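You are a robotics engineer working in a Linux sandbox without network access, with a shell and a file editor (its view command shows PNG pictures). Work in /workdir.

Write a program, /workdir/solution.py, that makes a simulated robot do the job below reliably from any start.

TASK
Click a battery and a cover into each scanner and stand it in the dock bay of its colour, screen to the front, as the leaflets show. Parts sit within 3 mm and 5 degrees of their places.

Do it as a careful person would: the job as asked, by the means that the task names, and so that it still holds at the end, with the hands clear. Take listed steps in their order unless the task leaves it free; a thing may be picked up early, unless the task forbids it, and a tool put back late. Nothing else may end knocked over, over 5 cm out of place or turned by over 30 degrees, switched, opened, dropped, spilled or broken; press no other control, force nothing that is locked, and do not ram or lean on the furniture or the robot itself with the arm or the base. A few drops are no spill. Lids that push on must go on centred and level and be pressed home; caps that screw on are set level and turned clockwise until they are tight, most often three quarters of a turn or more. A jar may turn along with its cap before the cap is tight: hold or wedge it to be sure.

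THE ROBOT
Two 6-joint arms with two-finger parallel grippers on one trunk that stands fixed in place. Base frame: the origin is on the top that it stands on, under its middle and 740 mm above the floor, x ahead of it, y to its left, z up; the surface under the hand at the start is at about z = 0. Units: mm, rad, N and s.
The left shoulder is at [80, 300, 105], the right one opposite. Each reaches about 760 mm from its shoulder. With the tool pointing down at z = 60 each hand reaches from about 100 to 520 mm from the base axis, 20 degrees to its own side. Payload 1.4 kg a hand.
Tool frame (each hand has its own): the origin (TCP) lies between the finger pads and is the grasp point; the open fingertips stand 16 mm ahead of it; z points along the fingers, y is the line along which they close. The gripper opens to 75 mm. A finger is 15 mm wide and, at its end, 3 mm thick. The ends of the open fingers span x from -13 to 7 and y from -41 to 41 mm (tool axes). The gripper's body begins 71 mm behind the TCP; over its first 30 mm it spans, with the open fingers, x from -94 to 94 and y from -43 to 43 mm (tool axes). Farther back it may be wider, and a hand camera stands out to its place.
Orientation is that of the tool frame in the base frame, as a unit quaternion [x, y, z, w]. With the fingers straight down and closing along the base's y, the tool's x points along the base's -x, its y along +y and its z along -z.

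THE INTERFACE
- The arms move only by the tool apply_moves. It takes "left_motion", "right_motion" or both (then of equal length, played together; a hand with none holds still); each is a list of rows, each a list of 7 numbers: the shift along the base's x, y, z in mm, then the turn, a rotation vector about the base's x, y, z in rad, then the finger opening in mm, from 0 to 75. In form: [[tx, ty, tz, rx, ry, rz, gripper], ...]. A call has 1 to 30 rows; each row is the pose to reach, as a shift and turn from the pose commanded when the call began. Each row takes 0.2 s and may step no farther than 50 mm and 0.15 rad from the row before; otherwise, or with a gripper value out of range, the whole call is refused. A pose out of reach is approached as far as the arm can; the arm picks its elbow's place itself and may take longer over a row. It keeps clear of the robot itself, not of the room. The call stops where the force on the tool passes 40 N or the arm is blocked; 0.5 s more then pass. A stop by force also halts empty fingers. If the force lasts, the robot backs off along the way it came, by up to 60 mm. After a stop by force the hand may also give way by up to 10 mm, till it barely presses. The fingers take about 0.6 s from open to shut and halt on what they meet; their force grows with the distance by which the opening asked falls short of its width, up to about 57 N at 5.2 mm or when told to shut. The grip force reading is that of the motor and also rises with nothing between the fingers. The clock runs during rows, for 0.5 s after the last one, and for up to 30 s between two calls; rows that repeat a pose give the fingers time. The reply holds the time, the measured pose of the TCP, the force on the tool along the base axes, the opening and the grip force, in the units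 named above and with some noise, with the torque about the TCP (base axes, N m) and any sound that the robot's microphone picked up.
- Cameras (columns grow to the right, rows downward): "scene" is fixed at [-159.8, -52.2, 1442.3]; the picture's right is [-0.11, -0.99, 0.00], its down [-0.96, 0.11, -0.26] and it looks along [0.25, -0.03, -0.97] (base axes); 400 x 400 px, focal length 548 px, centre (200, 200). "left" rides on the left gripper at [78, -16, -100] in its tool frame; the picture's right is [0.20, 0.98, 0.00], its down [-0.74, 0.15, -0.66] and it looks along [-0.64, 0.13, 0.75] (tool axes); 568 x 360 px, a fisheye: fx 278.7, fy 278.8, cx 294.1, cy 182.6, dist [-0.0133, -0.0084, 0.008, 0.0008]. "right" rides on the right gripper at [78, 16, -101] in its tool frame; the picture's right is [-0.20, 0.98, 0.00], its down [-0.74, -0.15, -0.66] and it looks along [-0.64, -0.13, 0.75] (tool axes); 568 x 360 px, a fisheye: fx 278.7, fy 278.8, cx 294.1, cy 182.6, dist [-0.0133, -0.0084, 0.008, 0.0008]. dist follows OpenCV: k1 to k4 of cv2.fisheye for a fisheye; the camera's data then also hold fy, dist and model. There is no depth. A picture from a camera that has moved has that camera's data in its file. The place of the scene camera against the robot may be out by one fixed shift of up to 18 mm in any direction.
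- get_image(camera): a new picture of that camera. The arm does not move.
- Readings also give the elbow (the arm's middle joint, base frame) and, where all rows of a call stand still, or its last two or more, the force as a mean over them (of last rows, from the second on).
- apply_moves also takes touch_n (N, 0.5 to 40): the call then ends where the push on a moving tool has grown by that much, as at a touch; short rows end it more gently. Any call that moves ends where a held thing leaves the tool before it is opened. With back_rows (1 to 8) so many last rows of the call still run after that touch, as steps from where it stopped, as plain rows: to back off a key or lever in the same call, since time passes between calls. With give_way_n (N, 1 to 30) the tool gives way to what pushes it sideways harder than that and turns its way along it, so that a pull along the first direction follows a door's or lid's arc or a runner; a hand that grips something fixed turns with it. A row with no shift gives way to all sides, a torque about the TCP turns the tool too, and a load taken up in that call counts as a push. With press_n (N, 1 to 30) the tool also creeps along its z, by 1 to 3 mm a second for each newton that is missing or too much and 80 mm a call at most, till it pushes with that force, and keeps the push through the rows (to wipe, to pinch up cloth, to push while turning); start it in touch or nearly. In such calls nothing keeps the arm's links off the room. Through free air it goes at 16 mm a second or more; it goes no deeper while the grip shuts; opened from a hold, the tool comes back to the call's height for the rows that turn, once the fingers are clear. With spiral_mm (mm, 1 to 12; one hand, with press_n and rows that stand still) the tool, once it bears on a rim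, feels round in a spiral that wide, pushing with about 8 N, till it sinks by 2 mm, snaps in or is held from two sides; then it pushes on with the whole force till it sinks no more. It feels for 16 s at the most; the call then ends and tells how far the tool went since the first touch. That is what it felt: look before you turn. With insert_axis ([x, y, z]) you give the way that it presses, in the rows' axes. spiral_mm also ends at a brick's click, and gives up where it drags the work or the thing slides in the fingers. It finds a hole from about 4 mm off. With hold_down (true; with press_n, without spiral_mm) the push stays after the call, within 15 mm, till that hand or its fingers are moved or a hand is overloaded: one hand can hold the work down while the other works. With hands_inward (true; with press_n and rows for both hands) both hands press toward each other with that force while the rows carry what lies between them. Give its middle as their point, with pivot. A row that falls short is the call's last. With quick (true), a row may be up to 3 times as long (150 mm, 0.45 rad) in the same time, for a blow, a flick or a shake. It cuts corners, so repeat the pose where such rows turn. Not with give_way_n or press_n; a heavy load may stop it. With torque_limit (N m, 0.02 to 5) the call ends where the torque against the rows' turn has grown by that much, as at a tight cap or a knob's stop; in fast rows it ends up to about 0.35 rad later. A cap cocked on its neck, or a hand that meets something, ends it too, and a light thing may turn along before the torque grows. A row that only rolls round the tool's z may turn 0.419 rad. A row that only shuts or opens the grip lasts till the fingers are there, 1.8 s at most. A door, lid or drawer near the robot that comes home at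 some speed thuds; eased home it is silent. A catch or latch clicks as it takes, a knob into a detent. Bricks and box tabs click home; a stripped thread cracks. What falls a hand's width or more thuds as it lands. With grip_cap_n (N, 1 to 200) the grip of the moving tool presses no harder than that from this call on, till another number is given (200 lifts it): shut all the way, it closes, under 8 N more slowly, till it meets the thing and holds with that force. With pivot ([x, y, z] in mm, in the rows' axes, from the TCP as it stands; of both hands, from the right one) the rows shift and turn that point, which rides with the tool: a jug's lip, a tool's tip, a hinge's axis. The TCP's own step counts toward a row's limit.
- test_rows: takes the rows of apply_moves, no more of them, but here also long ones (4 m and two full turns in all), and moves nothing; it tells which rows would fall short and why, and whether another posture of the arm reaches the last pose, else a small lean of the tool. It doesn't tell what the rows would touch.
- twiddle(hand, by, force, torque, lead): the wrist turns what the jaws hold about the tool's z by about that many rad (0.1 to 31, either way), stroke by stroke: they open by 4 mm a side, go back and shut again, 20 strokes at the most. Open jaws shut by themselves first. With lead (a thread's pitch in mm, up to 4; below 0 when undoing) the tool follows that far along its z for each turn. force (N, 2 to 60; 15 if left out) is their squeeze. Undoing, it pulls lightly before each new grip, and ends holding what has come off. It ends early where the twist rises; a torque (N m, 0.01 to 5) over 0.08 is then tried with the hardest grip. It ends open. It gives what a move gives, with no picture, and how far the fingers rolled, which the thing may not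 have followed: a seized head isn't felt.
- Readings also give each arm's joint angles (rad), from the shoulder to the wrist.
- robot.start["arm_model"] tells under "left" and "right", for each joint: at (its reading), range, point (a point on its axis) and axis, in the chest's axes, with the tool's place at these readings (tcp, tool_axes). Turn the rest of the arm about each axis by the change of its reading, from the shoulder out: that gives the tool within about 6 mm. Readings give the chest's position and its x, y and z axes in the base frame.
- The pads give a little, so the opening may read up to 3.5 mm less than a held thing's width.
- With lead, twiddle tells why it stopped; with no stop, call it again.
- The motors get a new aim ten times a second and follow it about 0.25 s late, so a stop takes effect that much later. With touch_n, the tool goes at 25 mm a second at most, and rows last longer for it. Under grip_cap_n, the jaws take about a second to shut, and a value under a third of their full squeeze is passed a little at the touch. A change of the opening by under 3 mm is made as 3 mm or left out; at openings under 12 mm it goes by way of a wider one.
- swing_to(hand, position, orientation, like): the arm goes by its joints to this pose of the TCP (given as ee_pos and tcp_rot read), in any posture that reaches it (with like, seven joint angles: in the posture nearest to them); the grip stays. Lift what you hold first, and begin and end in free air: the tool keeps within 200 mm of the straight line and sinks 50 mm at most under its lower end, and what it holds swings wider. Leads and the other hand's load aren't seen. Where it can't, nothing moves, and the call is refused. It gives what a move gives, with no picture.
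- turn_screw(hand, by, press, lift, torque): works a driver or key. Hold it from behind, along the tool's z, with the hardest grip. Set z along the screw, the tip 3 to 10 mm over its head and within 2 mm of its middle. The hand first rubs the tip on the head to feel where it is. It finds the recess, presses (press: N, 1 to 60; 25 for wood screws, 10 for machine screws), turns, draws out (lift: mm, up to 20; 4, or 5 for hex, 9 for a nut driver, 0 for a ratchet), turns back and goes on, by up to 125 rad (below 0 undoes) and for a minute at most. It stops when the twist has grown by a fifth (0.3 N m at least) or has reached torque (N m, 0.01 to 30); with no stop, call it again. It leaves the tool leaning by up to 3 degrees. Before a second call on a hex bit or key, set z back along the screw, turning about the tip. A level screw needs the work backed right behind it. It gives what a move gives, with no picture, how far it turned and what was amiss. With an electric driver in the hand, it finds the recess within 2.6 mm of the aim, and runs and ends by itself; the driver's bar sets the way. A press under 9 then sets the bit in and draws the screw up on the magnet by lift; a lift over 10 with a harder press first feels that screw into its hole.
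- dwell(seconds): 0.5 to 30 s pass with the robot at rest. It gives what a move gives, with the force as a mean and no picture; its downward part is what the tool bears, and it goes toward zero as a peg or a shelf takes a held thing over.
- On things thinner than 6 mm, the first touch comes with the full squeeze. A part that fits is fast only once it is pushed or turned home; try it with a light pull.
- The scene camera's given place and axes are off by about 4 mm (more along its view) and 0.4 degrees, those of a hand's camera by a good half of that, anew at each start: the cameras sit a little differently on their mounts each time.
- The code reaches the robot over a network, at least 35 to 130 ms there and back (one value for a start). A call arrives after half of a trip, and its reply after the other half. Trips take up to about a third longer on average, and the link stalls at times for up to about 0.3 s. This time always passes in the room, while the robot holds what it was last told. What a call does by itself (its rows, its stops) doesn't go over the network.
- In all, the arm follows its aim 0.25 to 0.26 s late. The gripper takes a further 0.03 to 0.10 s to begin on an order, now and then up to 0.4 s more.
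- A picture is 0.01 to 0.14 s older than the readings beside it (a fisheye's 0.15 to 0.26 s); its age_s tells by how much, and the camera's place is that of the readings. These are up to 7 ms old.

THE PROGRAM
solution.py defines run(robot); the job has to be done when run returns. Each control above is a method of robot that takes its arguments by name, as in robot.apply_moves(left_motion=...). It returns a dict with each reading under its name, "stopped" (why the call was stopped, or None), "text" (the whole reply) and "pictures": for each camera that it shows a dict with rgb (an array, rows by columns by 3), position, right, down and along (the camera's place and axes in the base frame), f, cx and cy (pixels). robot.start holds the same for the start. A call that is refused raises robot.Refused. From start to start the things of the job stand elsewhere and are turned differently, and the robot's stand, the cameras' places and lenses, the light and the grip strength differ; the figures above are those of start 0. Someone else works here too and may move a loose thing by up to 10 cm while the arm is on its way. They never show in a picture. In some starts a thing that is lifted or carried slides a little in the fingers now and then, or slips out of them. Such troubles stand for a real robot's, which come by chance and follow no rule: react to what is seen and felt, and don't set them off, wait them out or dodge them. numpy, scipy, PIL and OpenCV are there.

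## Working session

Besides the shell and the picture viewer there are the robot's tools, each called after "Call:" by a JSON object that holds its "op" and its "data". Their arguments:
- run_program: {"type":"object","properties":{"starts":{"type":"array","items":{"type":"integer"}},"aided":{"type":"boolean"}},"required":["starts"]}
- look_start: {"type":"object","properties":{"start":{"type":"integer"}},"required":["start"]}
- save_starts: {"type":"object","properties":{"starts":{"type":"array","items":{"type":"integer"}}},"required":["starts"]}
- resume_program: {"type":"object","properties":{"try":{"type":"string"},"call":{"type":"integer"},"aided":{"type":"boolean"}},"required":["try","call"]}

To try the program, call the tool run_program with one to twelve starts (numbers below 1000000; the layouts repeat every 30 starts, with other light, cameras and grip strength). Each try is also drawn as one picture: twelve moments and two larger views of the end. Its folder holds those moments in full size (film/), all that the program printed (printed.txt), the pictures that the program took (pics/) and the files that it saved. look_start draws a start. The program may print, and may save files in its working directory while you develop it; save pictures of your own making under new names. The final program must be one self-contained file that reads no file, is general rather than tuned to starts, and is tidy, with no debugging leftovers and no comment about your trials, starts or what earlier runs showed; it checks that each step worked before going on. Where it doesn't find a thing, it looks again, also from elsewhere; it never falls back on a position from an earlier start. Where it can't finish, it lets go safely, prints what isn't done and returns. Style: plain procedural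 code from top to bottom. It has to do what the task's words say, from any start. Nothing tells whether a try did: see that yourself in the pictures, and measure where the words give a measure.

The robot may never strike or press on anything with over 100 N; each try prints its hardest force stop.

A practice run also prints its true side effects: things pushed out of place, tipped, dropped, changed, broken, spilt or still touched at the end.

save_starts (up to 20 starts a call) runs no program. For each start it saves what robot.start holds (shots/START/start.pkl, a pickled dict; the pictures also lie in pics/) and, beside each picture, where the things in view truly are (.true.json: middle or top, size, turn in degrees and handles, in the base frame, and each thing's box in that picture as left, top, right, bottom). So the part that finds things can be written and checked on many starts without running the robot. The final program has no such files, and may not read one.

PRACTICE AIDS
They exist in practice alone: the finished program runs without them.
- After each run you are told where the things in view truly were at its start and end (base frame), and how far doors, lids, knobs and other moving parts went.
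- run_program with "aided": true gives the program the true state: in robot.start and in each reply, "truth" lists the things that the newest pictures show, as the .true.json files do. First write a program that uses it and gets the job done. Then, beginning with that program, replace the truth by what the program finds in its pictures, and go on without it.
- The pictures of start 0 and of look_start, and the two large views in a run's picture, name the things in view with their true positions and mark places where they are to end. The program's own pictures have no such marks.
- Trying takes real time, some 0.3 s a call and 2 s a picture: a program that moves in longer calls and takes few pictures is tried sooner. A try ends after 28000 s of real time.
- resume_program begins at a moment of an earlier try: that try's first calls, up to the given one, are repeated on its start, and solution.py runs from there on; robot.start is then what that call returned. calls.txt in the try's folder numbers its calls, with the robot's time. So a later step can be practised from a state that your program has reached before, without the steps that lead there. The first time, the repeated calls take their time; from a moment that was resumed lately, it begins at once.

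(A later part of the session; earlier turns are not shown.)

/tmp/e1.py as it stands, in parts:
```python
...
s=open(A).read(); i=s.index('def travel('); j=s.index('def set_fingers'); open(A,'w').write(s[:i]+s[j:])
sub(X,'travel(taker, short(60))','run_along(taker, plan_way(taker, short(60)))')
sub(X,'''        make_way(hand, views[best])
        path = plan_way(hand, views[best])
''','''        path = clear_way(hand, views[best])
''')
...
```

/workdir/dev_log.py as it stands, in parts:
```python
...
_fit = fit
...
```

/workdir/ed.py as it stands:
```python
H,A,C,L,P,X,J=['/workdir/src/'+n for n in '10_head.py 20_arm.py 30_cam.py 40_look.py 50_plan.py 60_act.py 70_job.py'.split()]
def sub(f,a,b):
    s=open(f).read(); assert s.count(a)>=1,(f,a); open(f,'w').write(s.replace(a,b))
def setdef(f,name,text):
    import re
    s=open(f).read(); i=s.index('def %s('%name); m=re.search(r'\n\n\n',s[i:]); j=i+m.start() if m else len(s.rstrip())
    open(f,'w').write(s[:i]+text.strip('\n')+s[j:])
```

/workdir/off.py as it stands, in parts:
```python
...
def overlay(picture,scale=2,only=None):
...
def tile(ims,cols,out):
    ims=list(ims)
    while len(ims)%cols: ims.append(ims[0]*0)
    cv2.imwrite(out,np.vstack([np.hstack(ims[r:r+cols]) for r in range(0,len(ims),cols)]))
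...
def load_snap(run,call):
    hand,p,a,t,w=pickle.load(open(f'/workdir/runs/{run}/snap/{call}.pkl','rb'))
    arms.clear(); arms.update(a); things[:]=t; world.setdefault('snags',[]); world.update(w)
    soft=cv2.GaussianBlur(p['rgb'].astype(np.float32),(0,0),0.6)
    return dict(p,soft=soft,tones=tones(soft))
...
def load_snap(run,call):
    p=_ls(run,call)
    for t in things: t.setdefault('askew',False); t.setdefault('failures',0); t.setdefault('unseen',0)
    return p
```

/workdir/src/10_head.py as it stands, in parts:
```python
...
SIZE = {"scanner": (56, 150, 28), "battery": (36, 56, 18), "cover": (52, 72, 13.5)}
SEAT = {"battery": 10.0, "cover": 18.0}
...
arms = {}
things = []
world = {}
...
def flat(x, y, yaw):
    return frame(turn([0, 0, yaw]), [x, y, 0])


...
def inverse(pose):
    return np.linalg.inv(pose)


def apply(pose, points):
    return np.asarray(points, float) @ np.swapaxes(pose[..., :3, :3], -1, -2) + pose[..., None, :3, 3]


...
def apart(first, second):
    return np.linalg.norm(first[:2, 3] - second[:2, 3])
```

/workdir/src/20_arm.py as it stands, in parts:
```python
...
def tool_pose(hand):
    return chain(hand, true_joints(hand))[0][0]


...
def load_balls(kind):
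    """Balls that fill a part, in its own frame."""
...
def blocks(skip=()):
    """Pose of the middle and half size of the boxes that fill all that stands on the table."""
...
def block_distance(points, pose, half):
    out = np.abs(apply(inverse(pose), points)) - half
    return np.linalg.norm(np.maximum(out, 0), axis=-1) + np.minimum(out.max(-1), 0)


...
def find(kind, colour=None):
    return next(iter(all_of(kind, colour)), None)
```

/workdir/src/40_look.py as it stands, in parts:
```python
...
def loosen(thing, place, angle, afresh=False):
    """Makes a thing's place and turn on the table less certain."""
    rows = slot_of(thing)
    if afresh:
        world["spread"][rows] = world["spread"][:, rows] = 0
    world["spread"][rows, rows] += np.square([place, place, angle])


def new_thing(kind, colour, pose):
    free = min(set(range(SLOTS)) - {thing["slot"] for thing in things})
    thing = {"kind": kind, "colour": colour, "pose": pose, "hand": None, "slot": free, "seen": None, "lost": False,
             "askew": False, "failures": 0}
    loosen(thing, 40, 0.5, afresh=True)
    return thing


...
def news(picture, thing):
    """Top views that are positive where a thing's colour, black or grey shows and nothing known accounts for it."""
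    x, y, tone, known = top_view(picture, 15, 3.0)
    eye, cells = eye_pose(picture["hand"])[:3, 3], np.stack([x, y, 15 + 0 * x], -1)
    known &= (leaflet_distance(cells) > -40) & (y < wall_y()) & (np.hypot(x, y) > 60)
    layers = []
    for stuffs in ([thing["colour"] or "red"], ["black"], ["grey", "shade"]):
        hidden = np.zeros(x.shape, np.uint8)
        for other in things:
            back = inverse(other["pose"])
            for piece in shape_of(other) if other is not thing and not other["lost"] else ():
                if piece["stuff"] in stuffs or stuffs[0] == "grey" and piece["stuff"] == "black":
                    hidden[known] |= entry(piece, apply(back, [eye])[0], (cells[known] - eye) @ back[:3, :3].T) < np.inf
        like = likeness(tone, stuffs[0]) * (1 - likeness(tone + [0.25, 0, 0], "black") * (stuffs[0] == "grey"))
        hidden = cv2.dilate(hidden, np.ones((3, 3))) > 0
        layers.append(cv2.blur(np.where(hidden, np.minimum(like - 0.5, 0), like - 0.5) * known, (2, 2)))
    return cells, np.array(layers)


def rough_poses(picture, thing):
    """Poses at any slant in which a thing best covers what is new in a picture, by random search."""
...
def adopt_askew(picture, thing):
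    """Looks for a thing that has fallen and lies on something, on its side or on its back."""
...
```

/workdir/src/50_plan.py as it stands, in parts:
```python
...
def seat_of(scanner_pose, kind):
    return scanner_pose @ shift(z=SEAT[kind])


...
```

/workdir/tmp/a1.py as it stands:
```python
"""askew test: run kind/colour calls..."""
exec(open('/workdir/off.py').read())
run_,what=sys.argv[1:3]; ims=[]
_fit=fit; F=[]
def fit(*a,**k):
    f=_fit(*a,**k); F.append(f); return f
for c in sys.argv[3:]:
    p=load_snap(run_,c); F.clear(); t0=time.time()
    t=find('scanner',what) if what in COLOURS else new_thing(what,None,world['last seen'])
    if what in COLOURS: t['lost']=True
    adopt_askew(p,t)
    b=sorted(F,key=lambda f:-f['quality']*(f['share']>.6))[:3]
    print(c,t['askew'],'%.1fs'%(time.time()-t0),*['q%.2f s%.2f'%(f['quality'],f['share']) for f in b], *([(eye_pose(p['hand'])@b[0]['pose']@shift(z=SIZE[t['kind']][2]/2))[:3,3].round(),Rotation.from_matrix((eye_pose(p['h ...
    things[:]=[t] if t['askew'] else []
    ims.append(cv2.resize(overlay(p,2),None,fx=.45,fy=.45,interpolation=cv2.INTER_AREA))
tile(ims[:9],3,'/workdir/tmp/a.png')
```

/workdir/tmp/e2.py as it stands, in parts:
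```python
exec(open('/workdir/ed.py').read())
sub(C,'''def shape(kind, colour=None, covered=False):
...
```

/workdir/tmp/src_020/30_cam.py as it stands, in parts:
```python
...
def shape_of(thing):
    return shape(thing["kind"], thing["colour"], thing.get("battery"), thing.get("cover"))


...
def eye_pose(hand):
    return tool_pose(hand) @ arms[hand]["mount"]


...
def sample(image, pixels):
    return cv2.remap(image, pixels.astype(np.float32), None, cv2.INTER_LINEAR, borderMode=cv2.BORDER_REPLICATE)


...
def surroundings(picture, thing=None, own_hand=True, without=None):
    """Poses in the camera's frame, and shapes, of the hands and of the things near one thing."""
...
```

View /workdir/tmp/a.png

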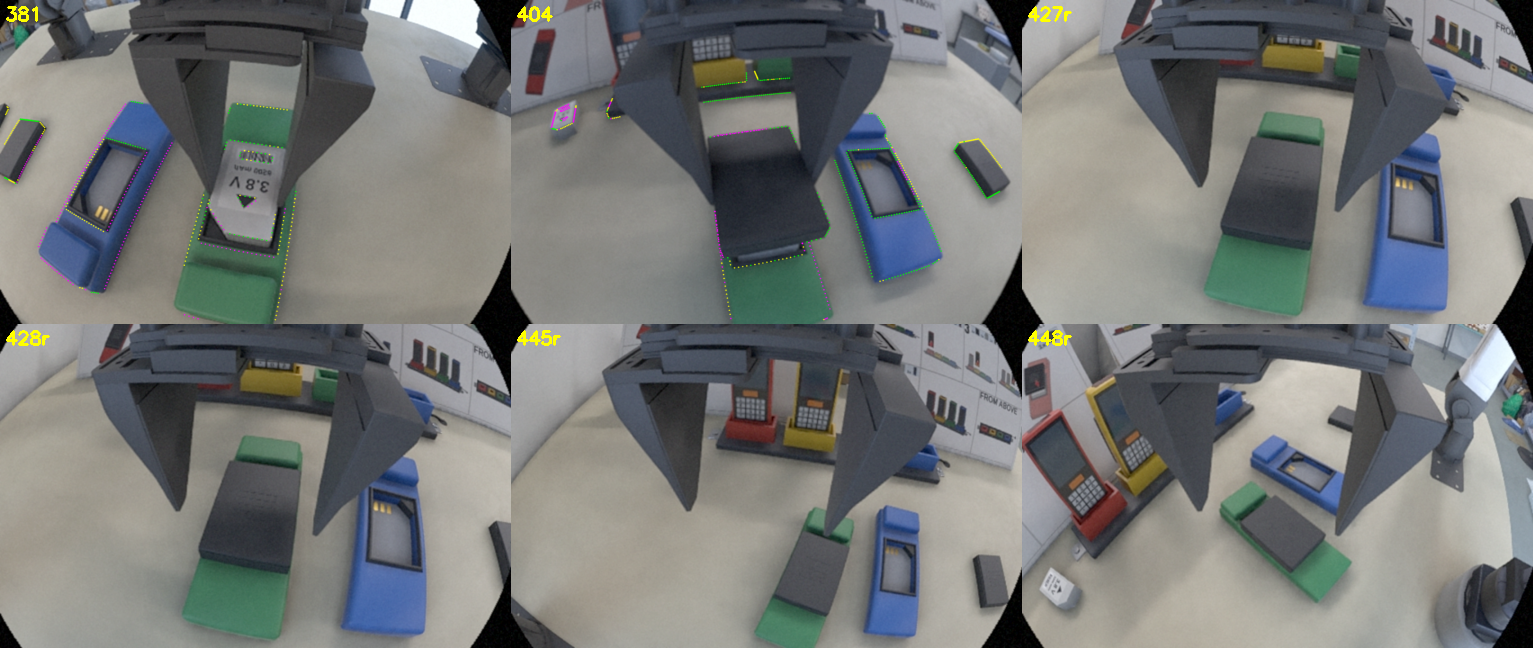

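```bash
cd /workdir && grep -E 'TROUBLE|truth' runs/020_start56/out.txt | awk '$1>505' | sed -E 's/ +/ /g; s/[scb]\(4[5-9][^)]*\) ?//g' | cut -c1-150 | head -6; C=$(grep survey runs/020_start56/out.txt | awk '$1>540 {print $1}' | head -12); sed -i 's/^    t=find/    world["last seen"]=world["last seen"] if world["last seen"] is not None else flat(250,0,0)\n    t=find/' tmp/a1.py; sed -i 's/^    if what in COLOURS: t\[.lost.\]=True/    if what in COLOURS: t["lost"]=True\n    elif len(sys.argv[2])>0:\n        for s in things:\n            if s.get(what)=="loose": s[what]=None/' tmp/a1.py; python3 tmp/a1.py 020_start56 battery $C
```

```text
 519 577 748 TROUBLE the move was stopped: the battery slipped out of the fingers
 519 577 748 truth s(266,-85,14 -97/0) c(255,-251,7 -91/0) b(335,195,9 -14/0) 
 585 643 817 TROUBLE the left hand does not get to its place
 585 643 817 truth s(266,-82,14 -95/0) c(255,-251,7 -91/0) b(266,-84,25 -93/20) 
 708 815 983 TROUBLE no battery is to be seen
 708 815 983 truth s(266,-82,14 -95/0) c(255,-251,7 -91/0) b(266,-84,25 -93/20) 
593 False 0.3s
596 False 0.2s
599 False 0.2s
602 False 0.3s
609 False 0.3s
614 False 0.2s
619 False 0.3s
622 False 0.2s
625 False 0.2s
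628 False 0.3s
631 False 0.2s
634 False 0.2s
```

```bash
cd /workdir && cat > tmp/a2.py <<'E'
"""false positives of askew search on survey snapshots"""
exec(open('/workdir/off.py').read())
import random,re
random.seed(int(sys.argv[1])); _fit=fit; F=[]
def fit(*a,**k):
    f=_fit(*a,**k); F.append(f); return f
L=[(r.split('/')[-1],l.split()[0]) for r in glob.glob('/workdir/runs/020_*') if r[-2:] not in('46','50','56') for l in open(r+'/out.txt') if ' survey ' in l and int(l.split()[0])>40]
Q={'cover':[],'battery':[]}
for r,c in random.sample(L,int(sys.argv[2])):
    for kind in Q:
        p=load_snap(r,c); F.clear(); world['last seen']=tool_pose(p['hand']); t=new_thing(kind,None,world['last seen']); st=[s.get(kind) for s in things]
        if arms[p['hand']]['held']: continue
        adopt_askew(p,t); q=max([f['quality'] for f in F if f['share']>.6],default=0); Q[kind].append(round(q,2))
        if t['askew'] or st!=[s.get(kind) for s in things][:len(st)]: print(r,c,kind,q,t['askew'],t['pose'][:3,3].round(),Rotation.from_matrix(t['pose'][:3,:3]).as_euler('ZXY',True).round())
for k in Q: print(k,len(Q[k]),[float(q) for q in sorted(Q[k])[::-1][:14]])
E
timeout 550 python3 tmp/a2.py 1 110
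```

```text
020_start51 799 cover 1.0 True [386.  31.  45.] [-165.  -19.  -50.]
020_start51 89 cover 0.8883146160357707 True [ 454. -269.   26.] [-59. -29.  17.]Traceback (most recent call last):
  File "/workdir/tmp/a2.py", line 11, in <module>
    p=load_snap(r,c); F.clear(); world['last seen']=tool_pose(p['hand']); t=new_thing(kind,None,world['last seen']); st=[s.get(kind) for s in things]
  File "<string>", line 44, in load_snap
  File "<string>", line 38, in load_snap
FileNotFoundError: [Errno 2] No such file or directory: '/workdir/runs/020_start51/snap/622.pkl'
```

```bash
cd /workdir && cat > tmp/a3.py <<'E'
exec(open('/workdir/off.py').read())
ims=[]
for a in sys.argv[1:]:
    r,c,kind=a.split(','); p=load_snap(r,c); world['last seen']=tool_pose(p['hand']); t=find('scanner',kind) or new_thing(kind,None,world['last seen'])
    adopt_askew(p,t); cells,lay=news(p,t)
    things[:]=[t] if t['askew'] else []
    im=cv2.resize(overlay(p,2),None,fx=.5,fy=.5,interpolation=cv2.INTER_AREA)
    m=cv2.resize((np.clip(lay.transpose(1,2,0)+.5,0,1)*255).astype(np.uint8)[::-1,::-1,::-1],(568,360)); ims.append(np.vstack([im,m]))
tile(ims,len(ims),'/workdir/tmp/a.png')
E
python3 tmp/a3.py 020_start51,799,cover 020_start51,89,cover 020_start56,596,battery
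```

```text
(no output)
```

View /workdir/tmp/a.png

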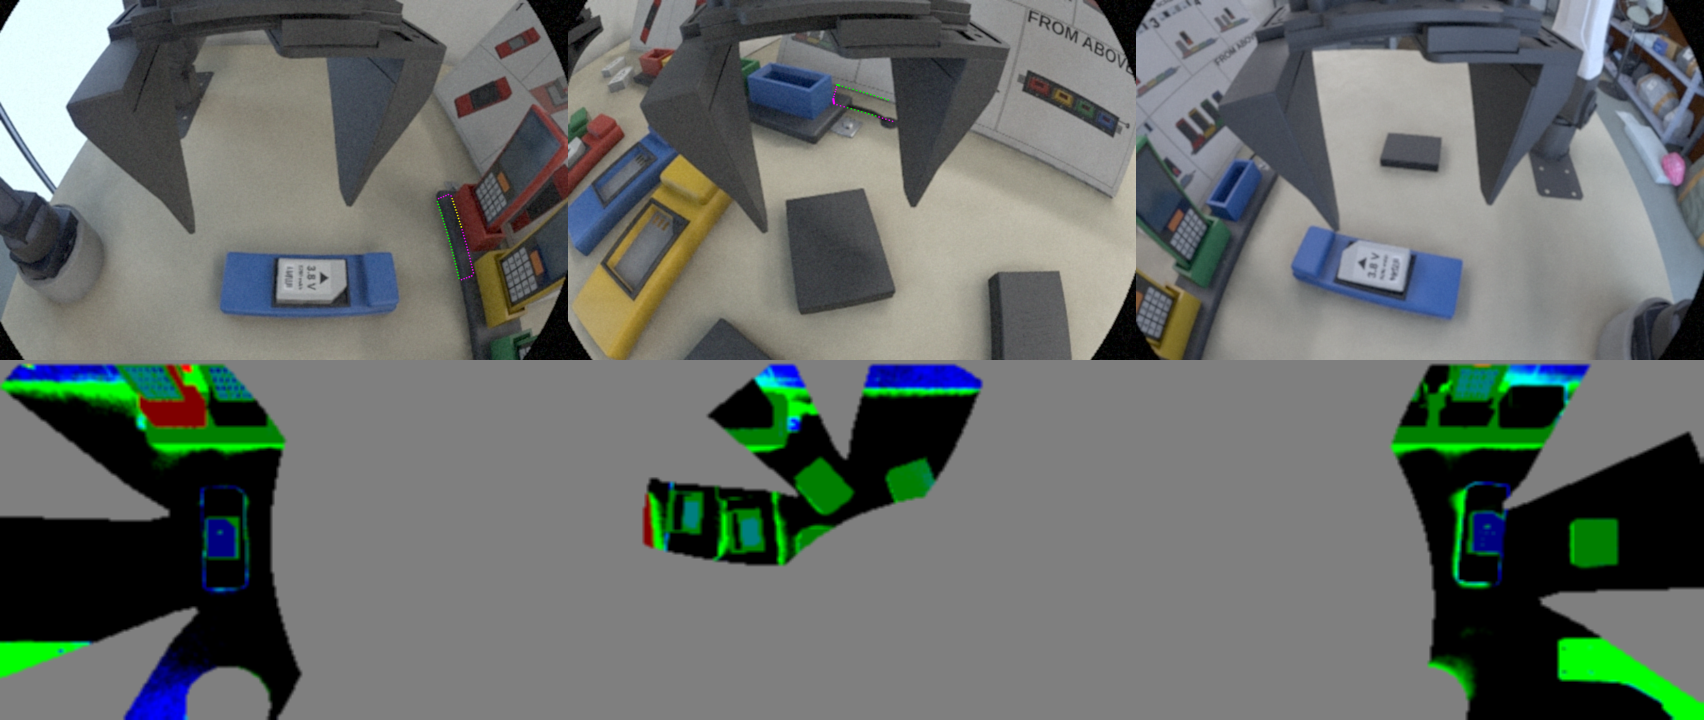

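```bash
cd /workdir && cat > /tmp/e4.py <<'E'
exec(open('/workdir/ed.py').read())
sub(L,''' or stuffs[0] == "grey" and piece["stuff"] == "black":''',':')
setdef(L,'adopt_askew','''
def could_lie(thing, pose, eye):
    """Whether a pose is near the table and in nothing else, and shows the camera enough of a small part."""
    balls, height = load_balls(thing["kind"]), SIZE[thing["kind"]][2]
    middle = apply(pose, [[0, 0, height / 2]])
    facing = abs(pose[:3, 2] @ (middle[0] - eye)) / np.linalg.norm(middle - eye)
    outside = min(block_distance(middle + [0, 0, height / 2], *block)[0] for block in blocks([thing]))
    lowest = (apply(pose, balls[:, :3])[:, 2] - balls[:, 3]).min()
    return -6 < lowest < 45 and outside > -2 and (facing > 0.5 or thing["kind"] == "scanner")


def adopt_askew(picture, thing):
    """Looks for a thing that has fallen and lies on something, on its side or on its back."""
    kind, eye, fits = thing["kind"], eye_pose(picture["hand"]), []
    for pose, yaw in product(rough_poses(picture, thing), (0,) if kind == "cover" else (0, np.pi)):
        others = surroundings(picture, dict(thing, pose=pose), without=thing)
        found = fit(picture, shape_of(thing), inverse(eye) @ pose @ flat(0, 0, yaw), np.diag(np.square([8, 8, 8, 0.2, 0.2, 0.2])),
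                    others, reaches=(12, 8, 5, 3, 2))
        if found["share"] > 0.6 and could_lie(thing, eye @ found["pose"], eye[:3, 3]):
            fits.append((found["quality"], eye @ found["pose"]))
    quality, pose = max(fits, key=lambda found: found[0], default=(0, None))
    rival = max((score for score, other in fits if other[:3, 1] @ pose[:3, 1] < 0 and kind != "cover"), default=0)
    if quality < max(rival + 0.06, 0.85 if kind == "cover" else 0.72):
        return
    for other in things if kind in SEAT else ():
        if other["kind"] == kind and apart(other["pose"], pose) < 15:
            return
        if other["kind"] == "scanner" and not other["hand"] and not other["lost"]:
            off = inverse(seat_of(other["pose"], kind)) @ pose
            if np.linalg.norm(off[:3, 3]) < (15 if other.get(kind) else 2.5) and off[2, 2] > 0.98:
                other[kind] = other.get(kind) or "loose"
                return
    if kind in SEAT:
        things.append(thing)
    loosen(thing, 1, 0.01, afresh=True)
    thing.update(pose=pose, askew=True, lost=False, seen=world["looks"])
''')
E
python3 /tmp/e4.py; python3 tmp/a1.py 020_start56 battery 593 596 599 602 609 614 619 622 625 628 631 634; sed -i 's/if . survey . in l and int(l.split()\[0\])>40\]/if " survey " in l and int(l.split()[0])>40 and os.path.exists(r+"\/snap\/"+l.split()[0]+".pkl")]/; s/^import random,re/import random,re,os/' tmp/a2.py; (timeout 500 python3 tmp/a2.py 1 100 > tmp/o1.txt 2>&1 &  timeout 500 python3 tmp/a2.py 2 100 > tmp/o2.txt 2>&1; wait); cat tmp/o1.txt tmp/o2.txt
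```

```text
593 False 1.1s q0.81 s0.71 q0.79 s0.65 q0.70 s0.74 [268. -83.  26.] [ 85. -11. 111.]
596 True 1.2s q0.80 s1.00 q0.77 s1.00 q0.49 s1.00 [265. -82.  27.] [-91.   3. -23.]
599 False 1.1s q1.00 s1.00 q0.97 s1.00 q0.84 s1.00 [266. -84.  37.] [-79.  43. 107.]
602 True 1.0s q0.96 s0.90 q0.90 s0.81 q0.86 s1.00 [265. -80.  19.] [85. -7. 92.]
609 False 1.2s q0.92 s0.68 q0.80 s0.84 q0.74 s0.84 [265. -78.  33.] [-50.  33.  59.]
614 False 1.3s q1.00 s1.00 q0.97 s0.94 q0.87 s0.84 [266. -88.  41.] [-47. -56. -37.]
619 False 1.1s q0.36 s1.00 q0.35 s1.00 q0.33 s0.64 [265. -88.  25.] [-96.  -3.  18.]
622 False 0.1s
625 False 0.2s
628 False 0.1s
631 False 0.2s
634 False 0.1s
020_start55 289 battery 0.9874579090821115 True [257. -16.  32.] [ 84.   9. 125.]
020_start51 743 cover 0.96875 True [  72. -361.    8.] [-3.  3.  6.]
020_start48 312 battery 0.7365871973620444 True [267. -18.  31.] [-88.   9. -92.]
020_start55 249 battery 0.95 True [258. -16.  32.] [ 84.   6. 130.]
cover 71 [0.97, 0.81, 0.81, 0.73, 0.66, 0.6, 0.55, 0.54, 0.51, 0.48, 0.47, 0.47, 0.45, 0.43]
battery 71 [1.0, 1.0, 1.0, 1.0, 0.99, 0.95, 0.92, 0.9, 0.89, 0.87, 0.86, 0.79, 0.76, 0.74]
cover 67 [1.0, 1.0, 0.93, 0.81, 0.71, 0.71, 0.69, 0.61, 0.53, 0.5, 0.49, 0.47, 0.46, 0.44]
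battery 67 [1.0, 1.0, 1.0, 1.0, 0.96, 0.95, 0.94, 0.92, 0.9, 0.86, 0.86, 0.79, 0.68, 0.68]
```

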